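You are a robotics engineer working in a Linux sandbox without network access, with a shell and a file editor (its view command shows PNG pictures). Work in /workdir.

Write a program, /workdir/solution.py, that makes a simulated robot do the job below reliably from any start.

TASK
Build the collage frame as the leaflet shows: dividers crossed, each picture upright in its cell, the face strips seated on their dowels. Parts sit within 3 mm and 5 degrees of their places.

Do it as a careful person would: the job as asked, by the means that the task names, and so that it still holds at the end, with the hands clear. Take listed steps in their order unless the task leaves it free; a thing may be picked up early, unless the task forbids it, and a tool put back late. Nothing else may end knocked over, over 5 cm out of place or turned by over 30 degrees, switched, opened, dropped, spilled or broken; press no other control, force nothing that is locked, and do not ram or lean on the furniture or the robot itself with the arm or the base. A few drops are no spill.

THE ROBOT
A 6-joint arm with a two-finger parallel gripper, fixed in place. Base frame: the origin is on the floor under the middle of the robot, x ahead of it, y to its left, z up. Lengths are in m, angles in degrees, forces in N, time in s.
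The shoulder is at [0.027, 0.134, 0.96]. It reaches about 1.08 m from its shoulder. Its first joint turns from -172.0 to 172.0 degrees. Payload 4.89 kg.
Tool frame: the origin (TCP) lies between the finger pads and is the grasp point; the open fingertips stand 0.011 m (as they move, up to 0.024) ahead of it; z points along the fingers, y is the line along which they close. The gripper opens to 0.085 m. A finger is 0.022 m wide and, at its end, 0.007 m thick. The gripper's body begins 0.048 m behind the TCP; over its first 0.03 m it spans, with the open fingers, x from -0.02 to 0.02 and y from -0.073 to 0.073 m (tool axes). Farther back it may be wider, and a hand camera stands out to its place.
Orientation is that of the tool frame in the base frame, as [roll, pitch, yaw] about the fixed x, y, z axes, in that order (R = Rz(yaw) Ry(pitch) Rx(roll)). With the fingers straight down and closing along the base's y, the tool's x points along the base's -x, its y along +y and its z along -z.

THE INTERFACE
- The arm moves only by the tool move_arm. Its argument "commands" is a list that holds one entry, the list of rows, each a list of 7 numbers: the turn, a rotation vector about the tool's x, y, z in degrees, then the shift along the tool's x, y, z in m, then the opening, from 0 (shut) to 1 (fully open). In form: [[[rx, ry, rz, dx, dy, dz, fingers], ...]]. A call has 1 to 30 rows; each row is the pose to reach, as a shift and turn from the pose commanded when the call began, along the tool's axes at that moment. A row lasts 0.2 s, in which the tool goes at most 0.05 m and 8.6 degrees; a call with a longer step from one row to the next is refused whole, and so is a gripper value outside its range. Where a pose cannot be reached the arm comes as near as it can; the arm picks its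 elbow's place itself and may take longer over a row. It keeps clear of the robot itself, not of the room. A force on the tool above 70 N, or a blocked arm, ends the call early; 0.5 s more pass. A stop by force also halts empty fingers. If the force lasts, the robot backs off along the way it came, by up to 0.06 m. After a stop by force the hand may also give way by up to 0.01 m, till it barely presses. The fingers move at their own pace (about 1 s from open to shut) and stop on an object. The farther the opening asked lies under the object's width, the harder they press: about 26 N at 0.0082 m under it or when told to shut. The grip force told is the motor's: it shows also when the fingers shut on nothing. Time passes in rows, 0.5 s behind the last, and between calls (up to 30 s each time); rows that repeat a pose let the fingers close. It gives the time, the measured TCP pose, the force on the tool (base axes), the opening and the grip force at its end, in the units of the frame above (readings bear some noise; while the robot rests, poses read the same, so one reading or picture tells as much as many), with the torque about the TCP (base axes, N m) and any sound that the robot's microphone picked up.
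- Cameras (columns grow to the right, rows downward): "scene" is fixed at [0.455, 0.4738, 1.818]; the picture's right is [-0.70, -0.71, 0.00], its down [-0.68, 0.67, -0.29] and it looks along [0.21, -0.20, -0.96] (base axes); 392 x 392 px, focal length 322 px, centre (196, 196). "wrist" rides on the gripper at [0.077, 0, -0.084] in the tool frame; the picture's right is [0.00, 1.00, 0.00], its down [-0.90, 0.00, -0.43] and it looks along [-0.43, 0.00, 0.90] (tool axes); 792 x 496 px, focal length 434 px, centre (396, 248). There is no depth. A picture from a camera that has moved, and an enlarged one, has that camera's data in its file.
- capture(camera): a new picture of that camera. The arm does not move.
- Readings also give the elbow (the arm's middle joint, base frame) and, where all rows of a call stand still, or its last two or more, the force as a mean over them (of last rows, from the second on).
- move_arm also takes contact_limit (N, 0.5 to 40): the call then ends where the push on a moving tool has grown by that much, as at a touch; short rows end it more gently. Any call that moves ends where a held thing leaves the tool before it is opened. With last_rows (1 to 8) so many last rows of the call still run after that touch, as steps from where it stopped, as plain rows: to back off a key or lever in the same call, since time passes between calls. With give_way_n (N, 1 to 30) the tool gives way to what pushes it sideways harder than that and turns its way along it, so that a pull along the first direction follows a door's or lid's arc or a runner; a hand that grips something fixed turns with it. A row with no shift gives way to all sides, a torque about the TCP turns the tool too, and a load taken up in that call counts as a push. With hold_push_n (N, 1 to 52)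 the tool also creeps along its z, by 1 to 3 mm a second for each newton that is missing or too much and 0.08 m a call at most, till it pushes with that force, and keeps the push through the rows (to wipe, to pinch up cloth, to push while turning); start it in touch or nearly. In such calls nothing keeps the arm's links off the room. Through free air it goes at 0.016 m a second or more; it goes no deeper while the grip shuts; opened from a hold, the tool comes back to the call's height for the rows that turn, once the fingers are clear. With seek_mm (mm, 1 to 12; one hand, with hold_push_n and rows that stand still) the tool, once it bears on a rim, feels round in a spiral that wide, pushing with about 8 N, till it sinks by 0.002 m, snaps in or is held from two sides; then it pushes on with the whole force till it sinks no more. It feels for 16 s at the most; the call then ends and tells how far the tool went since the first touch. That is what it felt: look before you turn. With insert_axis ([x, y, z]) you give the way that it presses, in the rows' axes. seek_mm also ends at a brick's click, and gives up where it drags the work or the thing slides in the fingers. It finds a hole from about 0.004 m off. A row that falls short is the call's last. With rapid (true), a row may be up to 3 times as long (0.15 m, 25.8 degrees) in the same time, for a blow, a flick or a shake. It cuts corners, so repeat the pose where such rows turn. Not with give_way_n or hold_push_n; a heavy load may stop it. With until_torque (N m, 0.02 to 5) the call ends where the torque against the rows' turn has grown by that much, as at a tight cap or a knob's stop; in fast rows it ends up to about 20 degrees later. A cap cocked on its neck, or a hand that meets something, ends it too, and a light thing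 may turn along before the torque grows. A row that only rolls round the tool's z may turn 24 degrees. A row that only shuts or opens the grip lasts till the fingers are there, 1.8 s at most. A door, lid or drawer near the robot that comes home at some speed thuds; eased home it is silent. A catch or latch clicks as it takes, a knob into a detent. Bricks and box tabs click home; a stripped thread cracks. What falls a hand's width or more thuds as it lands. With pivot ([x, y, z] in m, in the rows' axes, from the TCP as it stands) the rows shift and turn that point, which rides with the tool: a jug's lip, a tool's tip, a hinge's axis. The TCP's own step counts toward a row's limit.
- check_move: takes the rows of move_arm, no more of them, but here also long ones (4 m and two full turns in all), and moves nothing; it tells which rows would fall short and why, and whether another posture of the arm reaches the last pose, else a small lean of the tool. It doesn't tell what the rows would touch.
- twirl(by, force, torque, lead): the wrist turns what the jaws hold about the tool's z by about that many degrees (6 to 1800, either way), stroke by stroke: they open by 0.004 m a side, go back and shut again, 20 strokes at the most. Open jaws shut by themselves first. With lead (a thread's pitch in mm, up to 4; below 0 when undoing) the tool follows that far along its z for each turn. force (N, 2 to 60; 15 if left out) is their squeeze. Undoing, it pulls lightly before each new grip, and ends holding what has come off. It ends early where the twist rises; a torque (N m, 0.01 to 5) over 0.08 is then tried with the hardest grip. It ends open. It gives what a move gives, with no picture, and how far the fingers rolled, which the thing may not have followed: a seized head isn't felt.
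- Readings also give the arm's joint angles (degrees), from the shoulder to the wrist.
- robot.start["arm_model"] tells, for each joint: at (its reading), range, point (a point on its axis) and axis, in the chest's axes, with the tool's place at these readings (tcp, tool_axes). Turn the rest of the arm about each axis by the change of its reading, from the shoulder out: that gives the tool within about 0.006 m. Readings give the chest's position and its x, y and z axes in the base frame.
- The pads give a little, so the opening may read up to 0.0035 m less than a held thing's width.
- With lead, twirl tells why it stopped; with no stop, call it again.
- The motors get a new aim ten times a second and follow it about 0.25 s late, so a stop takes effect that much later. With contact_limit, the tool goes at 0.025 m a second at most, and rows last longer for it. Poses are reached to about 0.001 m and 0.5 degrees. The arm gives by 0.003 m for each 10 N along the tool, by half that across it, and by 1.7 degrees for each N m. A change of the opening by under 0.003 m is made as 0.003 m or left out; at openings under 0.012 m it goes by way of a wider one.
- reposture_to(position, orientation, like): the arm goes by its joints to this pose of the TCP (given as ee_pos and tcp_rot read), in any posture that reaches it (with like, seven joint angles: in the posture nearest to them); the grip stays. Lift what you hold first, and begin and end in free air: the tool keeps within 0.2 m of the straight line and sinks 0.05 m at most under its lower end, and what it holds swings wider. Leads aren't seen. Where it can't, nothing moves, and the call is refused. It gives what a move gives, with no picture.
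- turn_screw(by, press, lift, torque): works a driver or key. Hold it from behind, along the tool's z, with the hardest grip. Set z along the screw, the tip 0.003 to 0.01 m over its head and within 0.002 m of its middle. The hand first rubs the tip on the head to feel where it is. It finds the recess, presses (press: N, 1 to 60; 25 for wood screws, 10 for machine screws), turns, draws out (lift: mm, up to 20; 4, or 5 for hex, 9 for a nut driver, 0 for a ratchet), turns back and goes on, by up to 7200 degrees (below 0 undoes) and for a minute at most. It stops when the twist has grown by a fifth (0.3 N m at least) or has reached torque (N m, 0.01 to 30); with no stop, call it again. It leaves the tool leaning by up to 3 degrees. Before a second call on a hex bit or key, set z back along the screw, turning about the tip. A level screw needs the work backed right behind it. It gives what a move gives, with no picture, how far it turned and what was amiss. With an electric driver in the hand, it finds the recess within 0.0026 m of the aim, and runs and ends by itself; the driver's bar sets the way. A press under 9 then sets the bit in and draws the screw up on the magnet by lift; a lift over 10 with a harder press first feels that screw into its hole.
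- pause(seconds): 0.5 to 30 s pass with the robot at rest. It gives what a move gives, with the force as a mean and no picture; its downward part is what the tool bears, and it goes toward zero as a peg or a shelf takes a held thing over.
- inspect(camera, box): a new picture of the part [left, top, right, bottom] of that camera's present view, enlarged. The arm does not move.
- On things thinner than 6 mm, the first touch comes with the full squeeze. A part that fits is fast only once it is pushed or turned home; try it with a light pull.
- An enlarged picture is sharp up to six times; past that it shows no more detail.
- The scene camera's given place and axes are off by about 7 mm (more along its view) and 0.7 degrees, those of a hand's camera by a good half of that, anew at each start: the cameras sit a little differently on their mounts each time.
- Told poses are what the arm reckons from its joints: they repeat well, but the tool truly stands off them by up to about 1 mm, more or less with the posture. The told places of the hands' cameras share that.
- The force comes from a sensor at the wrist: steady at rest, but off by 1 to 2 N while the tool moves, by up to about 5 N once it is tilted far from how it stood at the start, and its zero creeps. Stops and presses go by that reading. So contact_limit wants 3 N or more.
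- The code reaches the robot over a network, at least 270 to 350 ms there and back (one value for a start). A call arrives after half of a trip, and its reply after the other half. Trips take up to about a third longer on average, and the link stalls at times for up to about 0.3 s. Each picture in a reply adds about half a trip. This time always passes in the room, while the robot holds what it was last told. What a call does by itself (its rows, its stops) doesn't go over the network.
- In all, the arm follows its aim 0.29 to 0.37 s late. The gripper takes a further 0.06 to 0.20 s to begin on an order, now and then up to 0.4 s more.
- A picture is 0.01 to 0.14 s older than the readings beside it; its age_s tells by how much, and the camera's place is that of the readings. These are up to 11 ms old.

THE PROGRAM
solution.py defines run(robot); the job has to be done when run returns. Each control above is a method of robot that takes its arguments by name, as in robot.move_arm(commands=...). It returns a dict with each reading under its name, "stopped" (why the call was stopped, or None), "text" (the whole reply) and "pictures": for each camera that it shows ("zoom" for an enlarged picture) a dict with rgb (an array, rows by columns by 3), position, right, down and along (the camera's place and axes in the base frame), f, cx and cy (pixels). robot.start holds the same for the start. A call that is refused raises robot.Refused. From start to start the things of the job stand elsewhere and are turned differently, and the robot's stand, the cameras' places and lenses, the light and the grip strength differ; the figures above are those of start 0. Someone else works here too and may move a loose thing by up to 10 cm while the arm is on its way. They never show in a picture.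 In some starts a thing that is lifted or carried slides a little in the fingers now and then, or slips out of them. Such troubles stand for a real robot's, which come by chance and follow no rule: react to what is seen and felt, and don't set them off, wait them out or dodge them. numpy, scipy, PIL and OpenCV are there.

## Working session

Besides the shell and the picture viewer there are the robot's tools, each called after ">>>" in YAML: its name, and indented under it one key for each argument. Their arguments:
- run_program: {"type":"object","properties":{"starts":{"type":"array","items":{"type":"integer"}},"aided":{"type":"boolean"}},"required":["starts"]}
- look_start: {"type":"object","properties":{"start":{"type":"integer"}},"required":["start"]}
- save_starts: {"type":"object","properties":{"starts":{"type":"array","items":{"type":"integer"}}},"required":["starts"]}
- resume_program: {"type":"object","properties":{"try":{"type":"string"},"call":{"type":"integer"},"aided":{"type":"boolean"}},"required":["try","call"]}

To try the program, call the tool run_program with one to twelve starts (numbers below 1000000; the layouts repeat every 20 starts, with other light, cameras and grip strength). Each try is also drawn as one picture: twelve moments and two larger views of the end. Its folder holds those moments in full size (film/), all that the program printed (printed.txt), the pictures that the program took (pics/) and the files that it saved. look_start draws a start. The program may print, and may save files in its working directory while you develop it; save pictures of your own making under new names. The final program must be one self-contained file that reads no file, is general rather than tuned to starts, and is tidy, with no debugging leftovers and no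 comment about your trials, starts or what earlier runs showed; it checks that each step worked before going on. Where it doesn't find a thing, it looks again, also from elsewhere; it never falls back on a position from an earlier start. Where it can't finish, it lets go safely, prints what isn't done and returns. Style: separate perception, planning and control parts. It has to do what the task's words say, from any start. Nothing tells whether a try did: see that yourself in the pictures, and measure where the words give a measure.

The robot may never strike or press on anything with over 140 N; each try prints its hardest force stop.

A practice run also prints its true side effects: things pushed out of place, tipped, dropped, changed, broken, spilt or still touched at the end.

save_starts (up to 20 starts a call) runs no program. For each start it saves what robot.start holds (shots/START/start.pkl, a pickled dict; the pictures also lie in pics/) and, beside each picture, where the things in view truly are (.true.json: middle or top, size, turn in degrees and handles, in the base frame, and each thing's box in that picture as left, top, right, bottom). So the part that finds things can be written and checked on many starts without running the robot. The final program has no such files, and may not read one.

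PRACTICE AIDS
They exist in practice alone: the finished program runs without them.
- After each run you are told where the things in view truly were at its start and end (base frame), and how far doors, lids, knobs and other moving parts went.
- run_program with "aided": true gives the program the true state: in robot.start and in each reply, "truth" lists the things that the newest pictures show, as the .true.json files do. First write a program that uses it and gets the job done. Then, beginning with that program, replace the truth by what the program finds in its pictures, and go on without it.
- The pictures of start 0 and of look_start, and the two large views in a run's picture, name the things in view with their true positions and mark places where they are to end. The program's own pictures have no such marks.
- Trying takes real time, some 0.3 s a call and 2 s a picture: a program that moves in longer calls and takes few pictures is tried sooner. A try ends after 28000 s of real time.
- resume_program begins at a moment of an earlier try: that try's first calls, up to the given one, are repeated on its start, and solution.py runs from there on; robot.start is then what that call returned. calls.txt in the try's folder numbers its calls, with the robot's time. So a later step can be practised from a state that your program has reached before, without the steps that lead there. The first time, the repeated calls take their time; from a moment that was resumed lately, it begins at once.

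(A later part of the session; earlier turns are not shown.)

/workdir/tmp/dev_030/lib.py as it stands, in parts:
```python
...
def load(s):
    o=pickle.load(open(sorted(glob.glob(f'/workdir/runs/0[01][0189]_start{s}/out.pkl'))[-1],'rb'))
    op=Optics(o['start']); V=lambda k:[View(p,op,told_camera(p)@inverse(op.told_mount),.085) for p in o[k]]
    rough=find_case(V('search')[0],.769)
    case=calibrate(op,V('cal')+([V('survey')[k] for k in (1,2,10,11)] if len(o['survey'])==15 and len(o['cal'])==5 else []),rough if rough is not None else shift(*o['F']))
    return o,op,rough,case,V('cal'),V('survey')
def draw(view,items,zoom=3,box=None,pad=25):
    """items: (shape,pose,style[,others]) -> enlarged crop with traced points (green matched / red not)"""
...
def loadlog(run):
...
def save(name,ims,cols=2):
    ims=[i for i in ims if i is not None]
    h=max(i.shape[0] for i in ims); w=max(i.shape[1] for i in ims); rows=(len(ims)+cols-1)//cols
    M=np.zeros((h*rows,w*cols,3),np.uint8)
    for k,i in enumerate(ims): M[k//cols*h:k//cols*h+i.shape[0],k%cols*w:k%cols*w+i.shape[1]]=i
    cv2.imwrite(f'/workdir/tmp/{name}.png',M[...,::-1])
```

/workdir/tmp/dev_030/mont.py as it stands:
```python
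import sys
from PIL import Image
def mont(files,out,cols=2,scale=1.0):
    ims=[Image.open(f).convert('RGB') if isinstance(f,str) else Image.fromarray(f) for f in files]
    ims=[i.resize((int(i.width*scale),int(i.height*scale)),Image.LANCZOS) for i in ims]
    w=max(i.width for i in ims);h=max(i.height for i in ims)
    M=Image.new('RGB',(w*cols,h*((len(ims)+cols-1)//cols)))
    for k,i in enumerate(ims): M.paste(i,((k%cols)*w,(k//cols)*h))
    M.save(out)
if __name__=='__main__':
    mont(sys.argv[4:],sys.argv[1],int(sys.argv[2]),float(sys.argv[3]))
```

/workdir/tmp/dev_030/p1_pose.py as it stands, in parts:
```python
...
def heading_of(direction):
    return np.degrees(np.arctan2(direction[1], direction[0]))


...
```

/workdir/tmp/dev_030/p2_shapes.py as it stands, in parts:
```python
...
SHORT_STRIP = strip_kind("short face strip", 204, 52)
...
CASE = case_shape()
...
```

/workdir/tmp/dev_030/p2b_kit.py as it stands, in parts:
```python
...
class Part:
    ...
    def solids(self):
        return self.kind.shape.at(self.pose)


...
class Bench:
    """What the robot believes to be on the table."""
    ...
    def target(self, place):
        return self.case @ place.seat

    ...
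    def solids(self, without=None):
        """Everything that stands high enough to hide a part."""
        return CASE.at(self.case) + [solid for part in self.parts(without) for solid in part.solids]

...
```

>>> run_program:
  starts: [62,65,75,78,72,71,61,83]
  aided: true

```text
start 62: the program ran to its end; ended at 1306 s after 566 calls; force stops 0; side effects: none; picture: runs/031_start62/film.png
truly, at the start (base frame, m): long divider middle [0.577, 0.107, 0.756], turned -86.0 degrees; long divider middle [0.506, 0.105, 0.747], turned -93.0 degrees; short divider middle [0.564, 0.421, 0.756], turned 94.0 degrees; short divider middle [0.53, 0.348, 0.756], turned -90.0 degrees; picture block middle [0.681, -0.359, 0.758], turned 119.0 degrees; picture block middle [0.843, -0.215, 0.758], turned 65.0 degrees; picture block middle [0.52, -0.369, 0.757], turned 130.0 degrees; picture block middle [0.782, -0.342, 0.758], turned -79.0 degrees; picture block middle [0.578, -0.099, 0.758], turned -142.0 degrees; picture block middle [0.744, -0.179, 0.758], turned -154.0 degrees; picture block middle [0.684, -0.257, 0.758], turned 142.0 degrees; picture block middle [0.525, -0.214, 0.758], turned -3.0 degrees; picture block middle [0.523, -0.289, 0.758], turned 92.0 degrees; long face strip middle [0.715, 0.256, 0.764], turned 0.0 degrees; short face strip middle [0.763, 0.325, 0.764], turned 173.0 degrees; long face strip middle [0.715, 0.46, 0.764], turned 0.0 degrees
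truly, at the end (base frame, m): long divider middle [0.74, 0.068, 0.762], turned 90.0 degrees; long divider middle [0.691, 0.068, 0.762], turned 90.0 degrees; short divider middle [0.715, 0.099, 0.762], turned 0.0 degrees; short divider middle [0.715, 0.037, 0.762], turned -180.0 degrees; picture block middle [0.765, 0.13, 0.764], turned -90.0 degrees; picture block middle [0.764, 0.068, 0.764], turned -90.0 degrees; picture block middle [0.764, 0.007, 0.764], turned -90.0 degrees; picture block middle [0.715, 0.129, 0.764], turned -90.0 degrees; picture block middle [0.715, 0.068, 0.764], turned -90.0 degrees; picture block middle [0.715, 0.007, 0.764], turned -90.0 degrees; picture block middle [0.665, 0.13, 0.764], turned -90.0 degrees; picture block middle [0.666, 0.068, 0.764], turned -90.0 degrees; picture block middle [0.666, 0.007, 0.764], turned -90.0 degrees; long face strip middle [0.802, 0.068, 0.773], turned 90.0 degrees; short face strip middle [0.715, 0.173, 0.773], turned -180.0 degrees; long face strip middle [0.628, 0.068, 0.773], turned -90.0 degrees
short face strip: the part slipped out of the fingers
The frame is built.
filled 17 mishaps 1 real 1273

start 65: the program ran to its end; ended at 1163 s after 501 calls; force stops 0; side effects: none; picture: runs/031_start65/film.png
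truly, at the start (base frame, m): long divider middle [0.625, 0.218, 0.756], turned -90.0 degrees; long divider middle [0.585, 0.218, 0.756], turned -90.0 degrees; short divider middle [0.615, 0.498, 0.756], turned -90.0 degrees; short divider middle [0.58, 0.498, 0.756], turned -90.0 degrees; picture block middle [0.719, -0.192, 0.758], turned 151.0 degrees; picture block middle [0.733, -0.078, 0.758], turned -108.0 degrees; picture block middle [0.908, -0.051, 0.756], turned -139.0 degrees; picture block middle [0.901, -0.142, 0.757], turned 35.0 degrees; picture block middle [0.609, -0.16, 0.758], turned -168.0 degrees; picture block middle [0.785, 0.012, 0.758], turned -20.0 degrees; picture block middle [0.809, -0.119, 0.758], turned 85.0 degrees; picture block middle [0.583, 0.073, 0.758], turned 103.0 degrees; picture block middle [0.625, -0.051, 0.758], turned 179.0 degrees; long face strip middle [0.765, 0.406, 0.764], turned 0.0 degrees; short face strip middle [0.765, 0.474, 0.764], turned 0.0 degrees; long face strip middle [0.744, 0.677, 0.755], turned 174.0 degrees
truly, at the end (base frame, m): long divider middle [0.74, 0.218, 0.762], turned -90.0 degrees; long divider middle [0.79, 0.218, 0.762], turned -90.0 degrees; short divider middle [0.765, 0.187, 0.762], turned 180.0 degrees; short divider middle [0.765, 0.249, 0.762], turned 180.0 degrees; picture block middle [0.814, 0.28, 0.764], turned -90.0 degrees; picture block middle [0.815, 0.218, 0.764], turned -90.0 degrees; picture block middle [0.815, 0.157, 0.764], turned -90.0 degrees; picture block middle [0.766, 0.279, 0.764], turned -90.0 degrees; picture block middle [0.766, 0.218, 0.764], turned -90.0 degrees; picture block middle [0.765, 0.156, 0.764], turned -90.0 degrees; picture block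 middle [0.716, 0.279, 0.764], turned -89.0 degrees; picture block middle [0.716, 0.218, 0.764], turned -90.0 degrees; picture block middle [0.716, 0.156, 0.764], turned -90.0 degrees; long face strip middle [0.852, 0.218, 0.773], turned 90.0 degrees; short face strip middle [0.765, 0.113, 0.773], turned 0.0 degrees; long face strip middle [0.678, 0.218, 0.773], turned -90.0 degrees
The frame is built.
filled 17 mishaps 0 real 1136

start 75: the program ran to its end; ended at 1314 s after 567 calls; force stops 0; side effects: none; picture: runs/031_start75/film.png
truly, at the start (base frame, m): long divider middle [0.625, 0.268, 0.756], turned -90.0 degrees; long divider middle [0.585, 0.268, 0.756], turned -90.0 degrees; short divider middle [0.615, 0.548, 0.756], turned -90.0 degrees; short divider middle [0.58, 0.548, 0.756], turned -90.0 degrees; picture block middle [0.568, -0.02, 0.758], turned 10.0 degrees; picture block middle [0.82, 0.078, 0.758], turned -90.0 degrees; picture block middle [0.731, 0.033, 0.758], turned 87.0 degrees; picture block middle [0.626, -0.171, 0.756], turned -92.0 degrees; picture block middle [0.911, 0.013, 0.755], turned -116.0 degrees; picture block middle [0.904, -0.109, 0.756], turned 92.0 degrees; picture block middle [0.803, -0.004, 0.758], turned 54.0 degrees; picture block middle [0.705, -0.147, 0.758], turned -37.0 degrees; picture block middle [0.573, 0.095, 0.758], turned -101.0 degrees; long face strip middle [0.765, 0.456, 0.764], turned 0.0 degrees; short face strip middle [0.765, 0.524, 0.764], turned 0.0 degrees; long face strip middle [0.82, 0.701, 0.756], turned -21.0 degrees
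truly, at the end (base frame, m): long divider middle [0.79, 0.268, 0.762], turned -90.0 degrees; long divider middle [0.741, 0.268, 0.762], turned -90.0 degrees; short divider middle [0.765, 0.237, 0.762], turned 180.0 degrees; short divider middle [0.765, 0.299, 0.762], turned -180.0 degrees; picture block middle [0.814, 0.33, 0.764], turned -90.0 degrees; picture block middle [0.814, 0.267, 0.764], turned -90.0 degrees; picture block middle [0.815, 0.207, 0.764], turned -90.0 degrees; picture block middle [0.765, 0.33, 0.764], turned -90.0 degrees; picture block middle [0.766, 0.269, 0.764], turned -90.0 degrees; picture block middle [0.765, 0.206, 0.764], turned -90.0 degrees; picture block middle [0.716, 0.33, 0.764], turned -90.0 degrees; picture block middle [0.716, 0.268, 0.764], turned -90.0 degrees; picture block middle [0.716, 0.207, 0.764], turned -90.0 degrees; long face strip middle [0.852, 0.268, 0.773], turned 90.0 degrees; short face strip middle [0.765, 0.373, 0.773], turned 180.0 degrees; long face strip middle [0.678, 0.268, 0.773], turned -90.0 degrees
yellow picture: the yellow picture has moved
The frame is built.
filled 17 mishaps 1 real 1268

start 78: the program ran to its end; ended at 1551 s after 659 calls; force stops 0; side effects: none; picture: runs/031_start78/film.png
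truly, at the start (base frame, m): long divider middle [0.575, 0.218, 0.756], turned -90.0 degrees; long divider middle [0.498, 0.115, 0.742], turned 96.0 degrees; short divider middle [0.565, 0.498, 0.756], turned -90.0 degrees; short divider middle [0.521, 0.328, 0.756], turned -119.0 degrees; picture block middle [0.695, -0.177, 0.758], turned 88.0 degrees; picture block middle [0.774, 0.05, 0.758], turned -7.0 degrees; picture block middle [0.611, -0.063, 0.758], turned 62.0 degrees; picture block middle [0.857, -0.04, 0.756], turned -61.0 degrees; picture block middle [0.519, -0.178, 0.758], turned -93.0 degrees; picture block middle [0.531, -0.07, 0.758], turned -14.0 degrees; picture block middle [0.761, -0.102, 0.758], turned -173.0 degrees; picture block middle [0.627, 0.022, 0.758], turned -179.0 degrees; picture block middle [0.851, -0.149, 0.757], turned -144.0 degrees; long face strip middle [0.715, 0.406, 0.764], turned 0.0 degrees; short face strip middle [0.715, 0.474, 0.764], turned 0.0 degrees; long face strip middle [0.79, 0.664, 0.76], turned -153.0 degrees
truly, at the end (base frame, m): long divider middle [0.74, 0.218, 0.762], turned -90.0 degrees; long divider middle [0.691, 0.218, 0.762], turned 90.0 degrees; short divider middle [0.715, 0.249, 0.762], turned -180.0 degrees; short divider middle [0.715, 0.187, 0.762], turned 180.0 degrees; picture block middle [0.764, 0.28, 0.764], turned -90.0 degrees; picture block middle [0.764, 0.219, 0.764], turned -90.0 degrees; picture block middle [0.764, 0.157, 0.764], turned -90.0 degrees; picture block middle [0.715, 0.28, 0.764], turned -90.0 degrees; picture block middle [0.715, 0.217, 0.764], turned -90.0 degrees; picture block middle [0.716, 0.157, 0.764], turned -90.0 degrees; picture block middle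 [0.666, 0.28, 0.764], turned -90.0 degrees; picture block middle [0.666, 0.218, 0.764], turned -90.0 degrees; picture block middle [0.666, 0.157, 0.764], turned -91.0 degrees; long face strip middle [0.802, 0.218, 0.773], turned 90.0 degrees; short face strip middle [0.715, 0.113, 0.773], turned 0.0 degrees; long face strip middle [0.628, 0.218, 0.773], turned -90.0 degrees
short divider: the part slipped out of the fingers
long face strip: the long face strip did not go in
The frame is built.
filled 17 mishaps 2 real 1460

start 72: the program ran to its end; ended at 6228 s after 2758 calls; force stops 0; side effects: none; picture: runs/031_start72/film.png
truly, at the start (base frame, m): long divider middle [0.525, 0.168, 0.756], turned -90.0 degrees; long divider middle [0.485, 0.168, 0.756], turned -90.0 degrees; short divider middle [0.687, 0.61, 0.742], turned -178.0 degrees; short divider middle [0.48, 0.448, 0.756], turned -90.0 degrees; picture block middle [0.63, -0.212, 0.758], turned -90.0 degrees; picture block middle [0.802, -0.105, 0.756], turned -117.0 degrees; picture block middle [0.609, -0.124, 0.758], turned 110.0 degrees; picture block middle [0.741, -0.001, 0.758], turned -64.0 degrees; picture block middle [0.506, -0.2, 0.758], turned 86.0 degrees; picture block middle [0.63, -0.022, 0.758], turned -90.0 degrees; picture block middle [0.453, -0.038, 0.755], turned -103.0 degrees; picture block middle [0.556, -0.023, 0.758], turned 145.0 degrees; picture block middle [0.699, -0.145, 0.758], turned -175.0 degrees; long face strip middle [0.665, 0.356, 0.764], turned 0.0 degrees; short face strip middle [0.665, 0.424, 0.764], turned 0.0 degrees; long face strip middle [0.665, 0.56, 0.764], turned 0.0 degrees
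truly, at the end (base frame, m): long divider middle [0.641, 0.168, 0.762], turned -90.0 degrees; long divider middle [0.69, 0.168, 0.762], turned -90.0 degrees; short divider middle [0.666, 0.199, 0.762], turned 180.0 degrees; short divider middle [0.665, 0.138, 0.762], turned -180.0 degrees; picture block middle [0.716, 0.229, 0.764], turned -90.0 degrees; picture block middle [0.715, 0.168, 0.764], turned -90.0 degrees; picture block middle [0.714, 0.107, 0.764], turned -90.0 degrees; picture block middle [0.666, 0.23, 0.764], turned -90.0 degrees; picture block middle [0.666, 0.168, 0.764], turned -90.0 degrees; picture block middle [0.665, 0.107, 0.764], turned -90.0 degrees; picture block middle [0.617, 0.23, 0.764], turned -90.0 degrees; picture block middle [0.616, 0.169, 0.764], turned -90.0 degrees; picture block middle [0.616, 0.107, 0.764], turned -91.0 degrees; long face strip middle [0.578, 0.168, 0.773], turned -90.0 degrees; short face strip middle [0.665, 0.063, 0.773], turned 0.0 degrees; long face strip middle [0.753, 0.168, 0.773], turned 90.0 degrees
blue picture: the part slipped out of the fingers
blue picture: the part slipped out of the fingers
green picture: the part slipped out of the fingers
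purple picture: the part slipped out of the fingers
long face strip: the part slipped out of the fingers
short face strip: the short face strip is not seated
short face strip: no short face strip was found
short face strip: no short face strip was found
short face strip: no short face strip was found
short face strip: no short face strip was found
short face strip: no short face strip was found
short face strip: no short face strip was found
short face strip: no short face strip was found
short face strip: no short face strip was found
short face strip: no short face strip was found
short face strip: no short face strip was found
short face strip: no short face strip was found
short face strip: no short face strip was found
short face strip: no short face strip was found
short face strip: no short face strip was found
short face strip: no short face strip was found
Not done: short face strip
filled 16 mishaps 21 real 5312

start 71: the program ran to its end; ended at 1360 s after 575 calls; force stops 0; side effects: none; picture: runs/031_start71/film.png
truly, at the start (base frame, m): long divider middle [0.758, 0.362, 0.756], turned -175.0 degrees; long divider middle [0.56, 0.314, 0.756], turned 91.0 degrees; short divider middle [0.565, 0.498, 0.756], turned -90.0 degrees; short divider middle [0.53, 0.498, 0.756], turned -90.0 degrees; picture block middle [0.86, -0.106, 0.755], turned -11.0 degrees; picture block middle [0.765, -0.095, 0.758], turned -63.0 degrees; picture block middle [0.535, -0.227, 0.755], turned 103.0 degrees; picture block middle [0.765, -0.202, 0.758], turned 45.0 degrees; picture block middle [0.656, -0.224, 0.755], turned -4.0 degrees; picture block middle [0.601, -0.08, 0.758], turned -2.0 degrees; picture block middle [0.685,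 0.019, 0.758], turned -167.0 degrees; picture block middle [0.506, 0.061, 0.756], turned 179.0 degrees; picture block middle [0.518, -0.016, 0.758], turned -143.0 degrees; long face strip middle [0.715, 0.406, 0.764], turned 0.0 degrees; short face strip middle [0.715, 0.474, 0.764], turned 0.0 degrees; long face strip middle [0.681, 0.692, 0.753], turned 0.0 degrees
truly, at the end (base frame, m): long divider middle [0.691, 0.218, 0.762], turned 90.0 degrees; long divider middle [0.74, 0.218, 0.762], turned -90.0 degrees; short divider middle [0.715, 0.249, 0.762], turned -180.0 degrees; short divider middle [0.715, 0.187, 0.762], turned 180.0 degrees; picture block middle [0.764, 0.279, 0.764], turned -90.0 degrees; picture block middle [0.765, 0.218, 0.764], turned -90.0 degrees; picture block middle [0.764, 0.157, 0.764], turned -90.0 degrees; picture block middle [0.715, 0.28, 0.764], turned -90.0 degrees; picture block middle [0.715, 0.219, 0.764], turned -89.0 degrees; picture block middle [0.715, 0.157, 0.764], turned -90.0 degrees; picture block middle [0.665, 0.279, 0.764], turned -90.0 degrees; picture block middle [0.666, 0.219, 0.764], turned -90.0 degrees; picture block middle [0.666, 0.157, 0.764], turned -90.0 degrees; long face strip middle [0.802, 0.218, 0.773], turned 90.0 degrees; short face strip middle [0.715, 0.113, 0.773], turned 0.0 degrees; long face strip middle [0.628, 0.218, 0.773], turned -90.0 degrees
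The frame is built.
filled 17 mishaps 0 real 1317

start 61: the program ran to its end; ended at 1291 s after 542 calls; force stops 0; side effects: none; picture: runs/031_start61/film.png
truly, at the start (base frame, m): long divider middle [0.757, 0.074, 0.756], turned 0.0 degrees; long divider middle [0.635, 0.218, 0.756], turned -90.0 degrees; short divider middle [0.665, 0.498, 0.756], turned -90.0 degrees; short divider middle [0.63, 0.498, 0.756], turned -90.0 degrees; picture block middle [0.706, -0.069, 0.758], turned 122.0 degrees; picture block middle [0.919, 0.029, 0.758], turned 177.0 degrees; picture block middle [0.616, -0.014, 0.758], turned -149.0 degrees; picture block middle [0.953, -0.188, 0.756], turned 23.0 degrees; picture block middle [0.701, -0.216, 0.757], turned -105.0 degrees; picture block middle [0.838, -0.011, 0.758], turned -84.0 degrees; picture block middle [0.902, -0.067, 0.758], turned -94.0 degrees; picture block middle [0.607, -0.156, 0.756], turned 78.0 degrees; picture block middle [0.812, -0.087, 0.758], turned 148.0 degrees; long face strip middle [0.815, 0.406, 0.764], turned 0.0 degrees; short face strip middle [0.815, 0.474, 0.764], turned 0.0 degrees; long face strip middle [0.812, 0.625, 0.764], turned 173.0 degrees
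truly, at the end (base frame, m): long divider middle [0.791, 0.218, 0.762], turned 90.0 degrees; long divider middle [0.84, 0.218, 0.762], turned -90.0 degrees; short divider middle [0.815, 0.187, 0.762], turned 180.0 degrees; short divider middle [0.815, 0.249, 0.762], turned 180.0 degrees; picture block middle [0.865, 0.28, 0.764], turned -90.0 degrees; picture block middle [0.865, 0.219, 0.764], turned -90.0 degrees; picture block middle [0.864, 0.157, 0.764], turned -90.0 degrees; picture block middle [0.816, 0.279, 0.764], turned -90.0 degrees; picture block middle [0.815, 0.219, 0.764], turned -90.0 degrees; picture block middle [0.815, 0.157, 0.764], turned -90.0 degrees; picture block middle [0.766, 0.279, 0.764], turned -90.0 degrees; picture block middle [0.766, 0.219, 0.764], turned -90.0 degrees; picture block middle [0.767, 0.157, 0.764], turned -90.0 degrees; long face strip middle [0.903, 0.218, 0.773], turned 90.0 degrees; short face strip middle [0.815, 0.113, 0.773], turned 0.0 degrees; long face strip middle [0.728, 0.218, 0.773], turned -90.0 degrees
The frame is built.
filled 17 mishaps 0 real 1223

start 83: the program ran to its end; ended at 1230 s after 560 calls; force stops 0; side effects: none; picture: runs/031_start83/film.png
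truly, at the start (base frame, m): long divider middle [0.475, 0.068, 0.756], turned -90.0 degrees; long divider middle [0.435, 0.068, 0.756], turned -90.0 degrees; short divider middle [0.465, 0.348, 0.756], turned -90.0 degrees; short divider middle [0.434, 0.453, 0.756], turned -95.0 degrees; picture block middle [0.739, -0.23, 0.758], turned 68.0 degrees; picture block middle [0.728, -0.132, 0.758], turned -66.0 degrees; picture block middle [0.468, -0.07, 0.758], turned -11.0 degrees; picture block middle [0.621, -0.306, 0.758], turned -171.0 degrees; picture block middle [0.408, -0.147, 0.756], turned 173.0 degrees; picture block middle [0.553, -0.105, 0.758], turned 102.0 degrees; picture block middle [0.708, -0.316, 0.758], turned 36.0 degrees; picture block middle [0.406, -0.279, 0.756], turned -173.0 degrees; picture block middle [0.58, -0.217, 0.758], turned -90.0 degrees; long face strip middle [0.615, 0.256, 0.764], turned 0.0 degrees; short face strip middle [0.615, 0.324, 0.764], turned 0.0 degrees; long face strip middle [0.669, 0.522, 0.755], turned 177.0 degrees
truly, at the end (base frame, m): long divider middle [0.64, 0.068, 0.762], turned -90.0 degrees; long divider middle [0.591, 0.068, 0.762], turned -90.0 degrees; short divider middle [0.615, 0.099, 0.762], turned -180.0 degrees; short divider middle [0.615, 0.037, 0.762], turned 180.0 degrees; picture block middle [0.664, 0.13, 0.764], turned -90.0 degrees; picture block middle [0.665, 0.068, 0.764], turned -90.0 degrees; picture block middle [0.665, 0.007, 0.764], turned -90.0 degrees; picture block middle [0.615, 0.13, 0.764], turned -90.0 degrees; picture block middle [0.616, 0.068, 0.764], turned -90.0 degrees; picture block middle [0.615, 0.007, 0.764], turned -90.0 degrees; picture block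 middle [0.567, 0.129, 0.764], turned -90.0 degrees; picture block middle [0.566, 0.068, 0.764], turned -90.0 degrees; picture block middle [0.567, 0.007, 0.764], turned -90.0 degrees; long face strip middle [0.702, 0.068, 0.773], turned 90.0 degrees; short face strip middle [0.615, -0.037, 0.773], turned 0.0 degrees; long face strip middle [0.528, 0.068, 0.773], turned -90.0 degrees
blue picture: the part slipped out of the fingers
The frame is built.
filled 17 mishaps 1 real 1189
```

```bash
cd /workdir; grep -n "" runs/031_start72/events.txt | grep -n -i "mishap\|not seated" | head -12 | cut -c1-200; wc -l runs/031_start72/events.txt; ls runs/031_start72 | head -20
```

```text
129:129:[284 675s] MISHAP the part slipped out of the fingers
143:143:[309 725s] MISHAP the part slipped out of the fingers
185:185:[390 899s] MISHAP the part slipped out of the fingers
256:256:[542 1204s] MISHAP the part slipped out of the fingers
307:307:[637 1397s] MISHAP the part slipped out of the fingers
372:372:[765 1706s] MISHAP the short face strip is not seated
388:388:[892 2001s] MISHAP no short face strip was found
403:403:[1019 2294s] MISHAP no short face strip was found
418:418:[1146 2589s] MISHAP no short face strip was found
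432:432:[1291 2917s] MISHAP no short face strip was found
447:447:[1418 3191s] MISHAP no short face strip was found
462:462:[1545 3479s] MISHAP no short face strip was found
596 runs/031_start72/events.txt
calls.txt
events.txt
film
film.png
log.pkl
pics
printed.txt
solution.py
```

View /workdir/runs/031_start72/film.png

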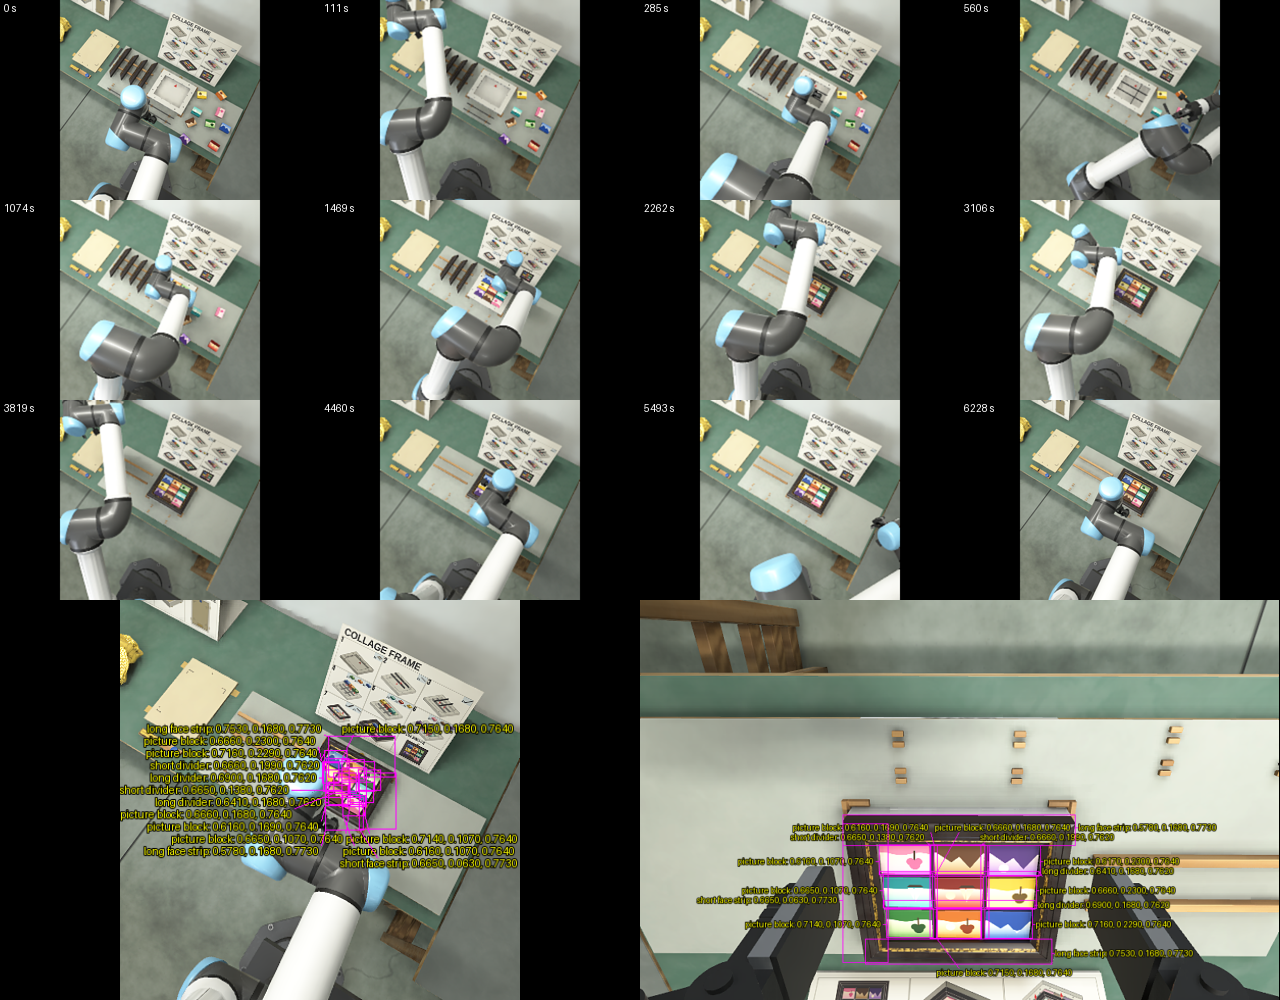

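```bash
cd /workdir; sed -n 352,380p runs/031_start72/events.txt | cut -c1-230; cat dev/p3d_track.py; cat dev/lib.py
```

```text
[727 1607s]   case v210 [-0.39, 0.23, -0.08, 0.0, -0.0, -0.05]
[731 1621s]   line_up False [2.3, 2.4, 2.5, 0.8]
[732 1626s]   feel False [0.2, 0.2, 1.8] [-0.5, -0.1, 2.0]
[732 1626s]   height 2.1
[739 1640s]   case v211 [-0.18, 0.45, 0.34, 0.01, -0.0, -0.03]
[739 1640s]   seat v211 q0.63 [-0.07, -0.46, 0.21, 0.78, 0.04, 0.05] TRUE d[-0.2, -0.1, -4.9] dyaw 0.0 tilt 0/0.8
[739 1640s]   height 0.5
[739 1640s] SEATED short face strip
[744 1651s]  again short face strip [213, 214] ('short face strip', 1.1, [-0.79, 323.52, 0.28, 1.63, 0.14, 0.17], 'TRUE none')
[744 1651s] PICK short face strip cost 0.0 open 44 [16.63, 0.0, 20.29, 0.0, 0.0, 180.0]
[747 1658s]   lying v215 q0.77 [0.24, -0.01, -0.02, 0.0, -0.04, 0.04]
[748 1662s]   feel False [-0.8, 0.5, -0.0] [-0.2, -0.3, 0.5]
[751 1667s]   held v216 q0.70 [0.73, 0.09, -0.42, -0.05, -1.49, -0.01] w30.0 at [-0.67, 323.75, 26.13] TRUE none
[753 1674s]   held v217 q0.71 [0.01, -0.0, -0.44, -0.04, 0.1, -0.0] w30.0 at [-0.11, 137.92, 39.22] TRUE none
[753 1674s]   case v217 [0.14, 0.2, -0.02, -0.0, 0.0, 0.13]
[757 1688s]   line_up False [1.7, 1.4, 1.8, 0.8]
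[758 1693s]   feel False [0.1, -0.3, 1.7] [-0.4, -0.9, 3.6]
[758 1693s]   height 3.2
[765 1706s]   case v218 [-0.05, 1.98, -0.12, -0.01, 0.0, 0.13]
[765 1706s]   seat v218 q0.37 [0.03, -0.45, -2.49, 0.07, -0.07, 0.06] TRUE none
[765 1706s] MISHAP the short face strip is not seated
[777 1729s]   case v220 None
[777 1729s]  again short face strip [222, 220, 221, 223] None
[777 1729s] stock 0 missing ['short face strip']
[808 1794s]   case v224 None
[808 1794s] stock 1 missing []
[812 1809s]  again short face strip [239, 240] None
[820 1825s]   case v241 None
[820 1825s] stock 0 missing ['short face strip']
# ======================================================================================
# Perception: checking on known things
# ======================================================================================

NEARBY = (twists(x=spread(6, 1), y=spread(6, 1), yaw=spread(3, 1)), twists(x=spread(2, 1), z=spread(4, 1), pitch=spread(3, 1)))


def style_of(kind):
    return "colour" if kind is BLOCK else "dark"


def lies_flat(kind, p):
    """Whether it is a divider that lies on one of its faces."""
    return kind.family == "divider" and abs(p[2, 1]) > 0.8


def find_again(views, part, bench):
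    """The part as close views show it at about its known place, however it lies now; None if it is not there."""
    others, supports = bench.solids(part), bench.supports(part)
    seed = shift(*part.pose[:3, 3]) @ turn(Z, heading_of(part.pose[:3, 0]))
    if part.kind is BLOCK:
        fit = fit_shape(views, BLOCK.shape, "colour", search_shape(views, BLOCK.shape, "colour", part.pose, NEARBY, others),
                        leeway(3, 3, 3, 5, 5, 5), others=others)
        merit, p = (fit.quality, fit.pose) if fit.quality > GOOD_FIT + 0.1 else fit_block(views, seed, others, supports)
        reading = read_block(views, p) if merit > GOOD_FIT - 0.08 else None
        return reading and replace(reading[0], merit=merit)
    merit, p = judge_bar(views, part.kind, search_shape(views, part.kind.shape, "dark", part.pose, NEARBY, others), others)
    merit *= settled(Part(part.kind, p), supports)
    if merit < SURE_FIT:
        merit, p = max((merit, p), fit_bar(views, part.kind, seed, others, supports), key=lambda r: r[0])
    if lies_flat(part.kind, p) and abs(p[2, 2]) < 0.26:     # a slight roll of its narrow face hardly shows
        p = p @ turn(X, np.degrees(np.arctan(p[2, 2] / p[2, 1])))
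    return replace(part, pose=p, merit=merit) if merit > GOOD_FIT else None


def track_part(view, part, others):
    """Fits a part that is expected to lie where it was, to one more view."""
    return fit_shape([view], part.kind.shape, style_of(part.kind), part.pose, leeway(1, 1, 0.4, 0.5, 0.5, 0.7), others=others)


def track_held(view, held):
    """Fits the part in the fingers. The pads keep it in line, but it may slide and swivel between them."""
    shape, style, about = held.kind.shape, style_of(held.kind), inverse(held.pose)
    guess, reaches = view.tool @ held.pose, (2, 1, 0.5, 0.3)
    if held.kind.family == "divider":   # seen edge-on, it shows neither its depth nor its swivel
        slack, grid, pitches = leeway(3, 0.5, 0.02, 0.1, 0.02, 0.02), twists(x=spread(14, 0.5), y=spread(1, 0.5)), (0,)
    else:
        slack, grid = leeway(3, 0.5, 1.5, 0.5, 2, 0.05), twists(x=spread(12, 1), z=spread(8, 2), pitch=spread(8, 2))
        pitches = (0, -14, 14, -28, 28)

    def plausibility(fit):
        return fit.quality - gap(guess, fit.pose)[1] / 150

    best = fit_shape([view], shape, style, guess, slack, reaches, about=about)
    if best.quality < SURE_FIT:
        starts = [search_shape([view], shape, style, guess @ about @ turn(Y, pitch) @ held.pose, [grid], about=about)
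                  for pitch in pitches]
        rival = max((fit_shape([view], shape, style, p, slack, reaches, about=about) for p in starts), key=plausibility)
        best = rival if plausibility(rival) > plausibility(best) + 0.04 else best
    if style == "dark":     # the two edges of an end face lie close together and are easily confused
        p = search_shape([view], shape, style, best.pose, [twists(x=spread(3, 0.2))], about=about, play=0.2 * MM)
        best = fit_shape([view], shape, style, p, slack, (0.6, 0.4, 0.3), about=about)
    return best


def track_seated(views, part, others):
    """Fits a part that has been let go in its place, where it may have stuck on the way down."""
    shape, style, slack = part.kind.shape, style_of(part.kind), leeway(1, 1, 2, 2, 2, 1)
    grid = twists(z=np.arange(0, 10.1, 1), pitch=spread(6, 0.75), roll=spread(12, 3) if part.kind is BLOCK else (0,))
    home, raised_up = (fit_shape(views, shape, style, p, slack, (1.5, 1.0, 0.6), others)
                       for p in (part.pose, search_shape(views, shape, style, part.pose, [grid], others)))
    return raised_up if raised_up.quality > home.quality + 0.05 else home


def track_case(views, bench, in_front=()):
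    """The pose of the case, which lies loose between its corner stops on a loose mat; None if the views do not tell."""
    def fitted(p):
        others = [solid for part in [*replace(bench, case=p).parts(), *in_front] for solid in part.solids]
        return fit_shape(views, CASE, "light", p, leeway(1.5, 1.5, 1, 0.15, 0.15, 0.7), (2.5, 1.2, 0.6, 0.4), others)

    fit = fitted(bench.case)
    if fit.quality > 0.5 and fit.matched > 40:
        return fit.pose
    # It may have been pushed along: each round dark spot near one of its holes is tried as that hole.
    middle = bench.case[:3, 3]
    spots = [spot for view in views[:2] for spot in view.onto_level(view.dark_spots(3.2 * MM * view.scale(middle)), middle[2])]
    fits = [fitted(shift(*spot) @ turn(Z, yaw) @ shift(*-hole) @ bench.case) for spot in spots
            for hole in apply(bench.case, HOLES) if np.linalg.norm(spot - hole) < 0.05 for yaw in (0, -2, 2)]
    fit = max(fits, key=lambda f: f.quality * f.matched, default=fit)
    return fit.pose if fit.quality > 0.65 and fit.matched > 30 else None


import glob,pickle,sys,os,time
for f in sorted(glob.glob('/workdir/dev/p[0-9]*.py')): exec(compile(open(f).read(),f,'exec'))
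sys.path.insert(0,'/workdir/dev')
from mont import mont
np.set_printoptions(precision=4,suppress=True,linewidth=160)
def load(s):
    o=pickle.load(open(sorted(glob.glob(f'/workdir/runs/0[01][0189]_start{s}/out.pkl'))[-1],'rb'))
    op=Optics(o['start']); V=lambda k:[View(p,op,told_camera(p)@inverse(op.told_mount),.085) for p in o[k]]
    rough=find_case(V('search')[0],.769)
    case=calibrate(op,V('cal')+([V('survey')[k] for k in (1,2,10,11)] if len(o['survey'])==15 and len(o['cal'])==5 else []),rough if rough is not None else shift(*o['F']))
    return o,op,rough,case,V('cal'),V('survey')
def draw(view,items,zoom=3,box=None,pad=25):
    """items: (shape,pose,style[,others]) -> enlarged crop with traced points (green matched / red not)"""
    P=np.vstack([view.project(apply(i[1],i[0].corners)) for i in items])
    l,t=np.maximum(P.min(0)-pad,0).astype(int); r,b=np.minimum(P.max(0)+pad,view.rgb.shape[1::-1]).astype(int)
    if box is not None: l,t,r,b=box
    if r-l<10 or b-t<10: return None
    im=cv2.resize(np.ascontiguousarray(view.rgb[t:b,l:r]),None,fx=zoom,fy=zoom,interpolation=cv2.INTER_CUBIC)
    for it in items:
        line=trace(view,it[0],it[1],it[2],it[3] if len(it)>3 else ())
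        if not len(line.local): continue
        off,w=find_edges(view,it[2],line,2)
        for p,o_,w_ in zip(line.pixels,off,w):
            c=(0,255,0) if w_>.5 and abs(o_)<1.2 else (255,0,0) if w_<=.5 else (255,0,255)
            cv2.circle(im,tuple((((p-[l,t])+.5)*zoom*8-4).astype(int)),8,c,-1,shift=3)
    return im
KINDS={k.name:k for k in (LONG_DIVIDER,SHORT_DIVIDER,LONG_STRIP,SHORT_STRIP,BLOCK)}
def loadlog(run):
    L=pickle.load(open(sorted(glob.glob(f'/workdir/runs/{run}*/log.pkl'))[-1],'rb'))
    op=Optics(L['start']); op.told_mount,op.error,op.gains,op.level=L['optics']
    vs=[]
    files=sorted(glob.glob(sorted(glob.glob(f'/workdir/runs/{run}*/'))[-1]+'pics/*_wrist.png'))[-len(L['views']):]
    for (png,tool,width,f,c,case,held),file in zip(L['views'],files):
        v=View.__new__(View); v.optics=op; v.width=width; v.rgb=cv2.imdecode(png,1) if png is not None else cv2.imread(file)[...,::-1].copy(); v.focal=f; v.centre=c; v.tool=tool; v.case=case
        v.held=held and Part(KINDS[held[0]],held[1]); vs.append(v)
    return L,op,vs
def save(name,ims,cols=2):
    ims=[i for i in ims if i is not None]
    h=max(i.shape[0] for i in ims); w=max(i.shape[1] for i in ims); rows=(len(ims)+cols-1)//cols
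    M=np.zeros((h*rows,w*cols,3),np.uint8)
    for k,i in enumerate(ims): M[k//cols*h:k//cols*h+i.shape[0],k%cols*w:k%cols*w+i.shape[1]]=i
    cv2.imwrite(f'/workdir/tmp/{name}.png',M[...,::-1])
```

```bash
cd /workdir; cat > tmp/t72.py <<'E'
exec(open('/workdir/dev/lib.py').read())
L,op,vs=loadlog('031_start72')
b=Bench(vs[217].case)
for p in b.places[:-1]: p.filled=True
for p in b.places: print(p.name, p.seat[:3,3]*1e3, end='; ')
print()
for k in (217,218,219,220,224): print(k, vs[k].case[:3,3], heading_of(vs[k].case[:3,0]))
b.case=vs[218].case
pl=[p for p in b.places if p.kind is SHORT_STRIP and p.seat[1,3]>0][0]
for p in b.places: p.filled = p is not pl
ims=[]
for k in (218,219):
    ims.append(draw(vs[k],[(pl.kind.shape,b.target(pl),'dark',b.solids())],zoom=3,pad=30))
    ims.append(draw(vs[k],[(CASE,b.case,'light',b.solids()+Part(pl.kind,b.target(pl)).solids)],zoom=2,pad=10))
save('a',ims,2)
E
python3 tmp/t72.py
```

```text
long divider [24.67  0.   -7.  ]; long divider [-24.67   0.    -7.  ]; short divider [  0.   -30.67  -7.  ]; short divider [ 0.   30.67 -7.  ]; blue picture [49.335 61.335 -5.   ]; orange picture [49.335  0.    -5.   ]; green picture [ 49.335 -61.335  -5.   ]; yellow picture [ 0.    61.335 -5.   ]; red picture [ 0.  0. -5.]; teal picture [  0.    -61.335  -5.   ]; purple picture [-49.335  61.335  -5.   ]; brown picture [-49.335   0.     -5.   ]; pink picture [-49.335 -61.335  -5.   ]; long face strip [87. -0.  9.]; long face strip [-87.  -0.   9.]; short face strip [   0. -105.    9.]; short face strip [  0. 105.   9.]; 
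217 [0.6654 0.1686 0.7688] -0.06240525957046094
218 [0.6655 0.1688 0.7688] 0.06375386482405002
219 [0.6655 0.1688 0.7688] 0.06375386482405002
220 [0.6655 0.1708 0.7687] 0.19252023560168494
224 [0.6655 0.1708 0.7687] 0.19252023560168494
```

View /workdir/tmp/a.png

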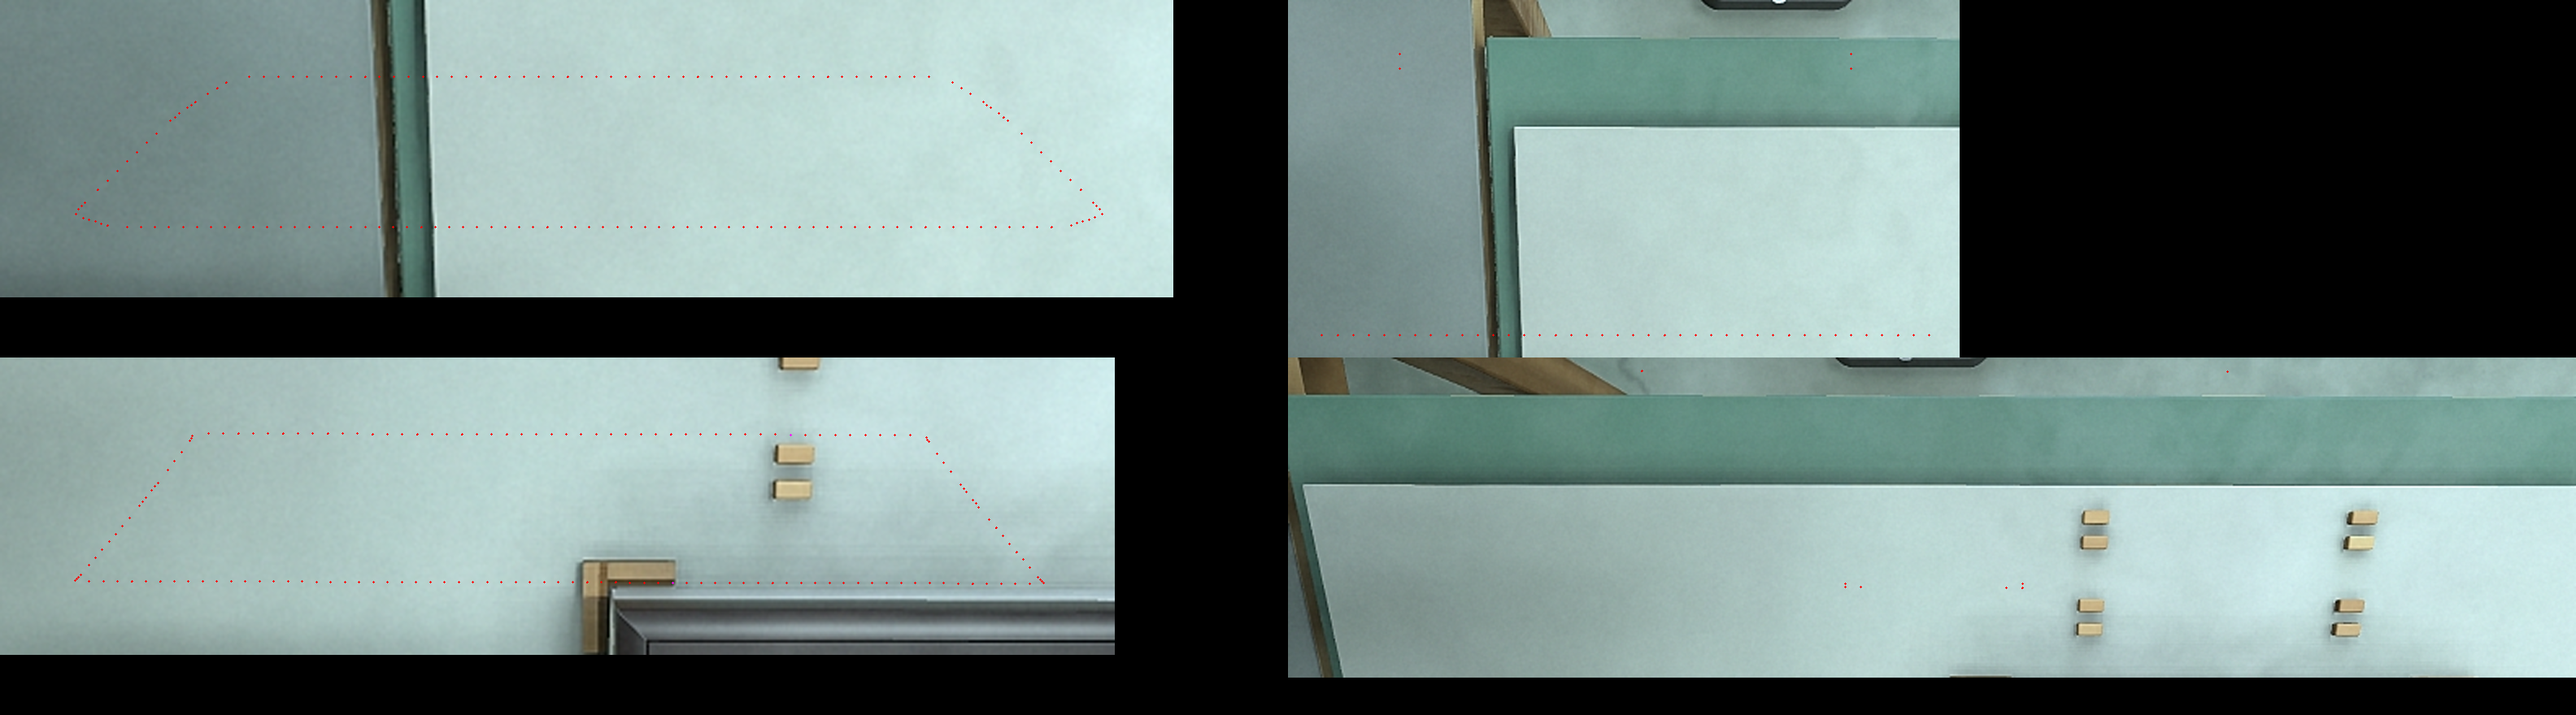

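```bash
cd /workdir; ls runs/031_start72/pics | grep -c wrist.png; ls runs/031_start72/pics | head -6; ls runs/031_start72/pics | tail -3; python3 -c "
import pickle;L=pickle.load(open('runs/031_start72/log.pkl','rb'));print(len(L['views']))"; ls runs/031_start61/pics | grep -c wrist.png;python3 -c "
import pickle;L=pickle.load(open('runs/031_start61/log.pkl','rb'));print(len(L['views']))"; cat dev/d_log.py
```

```text
1176
000_scene.json
000_scene.png
000_wrist.json
000_wrist.png
002_wrist.json
002_wrist.png
996_wrist.png
998_wrist.json
998_wrist.png
1175
150
149
# ---- dev hooks
import pickle, time, traceback
_LOG={'views':[],'events':[]}
_T=[0.0]; _N=[0]
def _say(*a):
    line=f'[{_N[0]} {_T[0]:.0f}s] '+' '.join(str(x) for x in a); _LOG['events'].append(line); open('events.txt','a').write(line+'\n')
def _tw(t): return np.r_[t[:3]*1e3,np.degrees(t[3:])].round(2).tolist()
def _wrap(owner,name,after):
    get=(lambda: owner[name]) if isinstance(owner,dict) else (lambda: getattr(owner,name))
    f=get()
    def g(*a,**k):
        r=f(*a,**k); after(r,*a,**k); return r
    if isinstance(owner,dict): owner[name]=g
    else: setattr(owner,name,g)
_G=globals(); _B=[None]
def _c(p): return _tw(to_twist(inverse(_B[0].bench.case)@p))
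def _note(r,s,reply):
    _T[0]=reply['time_s']; _N[0]+=1
    if reply.get('stopped') and 'as much as was asked' not in reply['stopped']: _say('   stopped:',reply['stopped'][:50],reply['force'])
    if 'sound' in reply and reply['sound']: _say('   sound',reply['sound'])
_wrap(Arm,'note',_note)
_TR=[[]]
def _pic(s):
    r=s.robot.capture(camera='wrist'); _N[0]+=1; _TR[0]=r.get('truth',[]); return r['pictures']['wrist']
Arm.picture=_pic
def _true(p):
    if not _TR[0]: return ''
    t=min(_TR[0],key=lambda t:np.linalg.norm(p[:3,3]-t['centre'])); e=(t['centre']-p[:3,3])*1e3
    return 'TRUE d%s dyaw %.1f tilt %s/%.1f'%(e.round(1).tolist(),(t['yaw']-heading_of(p[:3,0])+90)%180-90,t['tilt'],lean_of(p[:3,2])) if np.linalg.norm(e)<40 else 'TRUE none'
_lu=Arm.line_up
def _l(s,goal,m):
    M=[]; r=_lu(s,goal,lambda t:(M.append(round(float(m(t)),1)),m(t))[1]); _say('  line_up',r,M); return r
Arm.line_up=_l
def _look(r,s): r.n=len(_LOG['views']); _LOG['views'].append((None,r.tool,r.width,r.focal,r.centre,s.bench.case.copy(),s.held and (s.held.kind.name,s.held.pose.copy())))
_wrap(Scout,'look',_look)
_wrap(_G,'track_held',lambda r,v,h:_say('  held v%d q%.2f'%(v.n,r.quality),_tw(to_twist(inverse(v.tool)@r.pose@inverse(h.pose))),'w%.1f'%(v.width*1e3),'at',_c(r.pose)[:3],_true(r.pose)))
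_wrap(_G,'track_part',lambda r,v,p,o:_say('  lying v%d q%.2f'%(v.n,r.quality),_tw(to_twist(inverse(p.pose)@r.pose))))
_wrap(_G,'track_case',lambda r,v,b,o=():_say('  case v%d'%v[0].n,r if r is None else _tw(to_twist(inverse(b.case)@r))))
_wrap(_G,'find_again',lambda r,v,p,b:_say(' again',p.name,[x.n for x in v],r and (r.name,round(float(r.merit),2),_c(r.pose),_true(r.pose))))
_wrap(_G,'height_above',lambda r,*a:_say('  height %.1f'%(r*1e3)))
_wrap(Scout,'take_stock',lambda r,s,v,*a:_say('stock',len(s.bench.loose),'missing',[p.name for p in s.bench.missing()]))
#_wrap(Arm,'settle',lambda r,s,g,**k:_say('  settle',_tw(np.r_[(s.tool-g)[:3,3],to_twist(inverse(g)@s.tool)[3:]])))
_wrap(Arm,'feel',lambda r,s,g,**k:_say('  feel',r,((s.tool-g)[:3,3]*1e3).round(1).tolist(),s.force.tolist()))
_wrap(GraspPlanner,'detour',lambda r,*a:_say(' detour',r and (round(r[0].cost,1),_c(r[1]))))
_wrap(GraspPlanner,'slide_out',lambda r,*a:_say(' slide',r and (r[1]*1e3).round(0).tolist()))
_wrap(GraspPlanner,'upswing',lambda r,s,h:_say(' upswing',r and _c(r(0)),h.pose[1,2].round(1)))
_wrap(Builder,'stand_up',lambda r,*a:_say(' STOOD'))
_wrap(Builder,'put_down',lambda r,s,p:_say(' PUT',_c(p)))
_pick=Builder.pick
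def _p(s,part,g,*a,**k): _say('PICK',part.name,'cost %.1f'%g.cost,'open %.0f'%(g.opening*1e3),_tw(to_twist(g.hold@inverse(DOWN)))); return _pick(s,part,g,*a,**k)
Builder.pick=_p
_wrap(Builder,'level_on_rim',lambda r,s,b:_say('  levelled',_tw(to_twist(s.held.pose))[:3]))
_wrap(_G,'track_seated',lambda r,v,p,o:_say('  seat v%d q%.2f'%(v[0].n,r.quality),_tw(to_twist(inverse(p.pose)@r.pose)),_true(r.pose)))
_wrap(Builder,'confirm',lambda r,s,p:_say('SEATED',p.name))
_wrap(Arm,'close_on',lambda r,s,*w:r or _say('  close',r,s.width))
_wrap(Builder,'press',lambda r,s,p:_say(' PRESSED'))
_mi=Mishap.__init__
def _m(s,*a): _mi(s,*a); _say('MISHAP',*a)
Mishap.__init__=_m
_bi=Builder.__init__
def _b(s,robot): _bi(s,robot); _B[0]=s
Builder.__init__=_b
_run=run
def run(robot):
    t0=time.time()
    try: _run(robot)
    except Exception: _say(traceback.format_exc()); print(traceback.format_exc()[-100:])
    b=_B[0]; o=b.optics; _LOG['optics']=(o.told_mount,o.error,o.gains,o.level); _LOG['start']={k:v for k,v in robot.start.items()}
    _LOG['filled']=[p.filled for p in b.bench.places]; _LOG['loose']=[(p.kind.name,p.pose,p.picture and p.picture.name) for p in b.bench.loose]; _LOG['case']=b.bench.case
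    pickle.dump(_LOG,open('log.pkl','wb'))
    print('filled',sum(_LOG['filled']),'mishaps',sum('MISHAP' in e for e in _LOG['events']),'real %.0f'%(time.time()-t0))
```

```bash
cd /workdir; python3 - <<'E'
s=open('dev/lib.py').read()
s=s.replace("+'pics/*_wrist.png'))[-len","+'pics/*_wrist.png'),key=lambda f:int(os.path.basename(f).split('_')[0]))[-len")
s=s.replace("def loadlog(run):","def loadlog(run,only=None):").replace("v.rgb=cv2.imdecode(png,1) if png is not None else cv2.imread(file)[...,::-1].copy()","v.rgb=cv2.imdecode(png,1) if png is not None else cv2.imread(file)[...,::-1].copy() if only is None or len(vs) in only else None")
open('dev/lib.py','w').write(s)
E
sed -i "s/loadlog('031_start72')/loadlog('031_start72',range(200,260))/" tmp/t72.py; python3 tmp/t72.py >/dev/null
```

```text
(no output)
```

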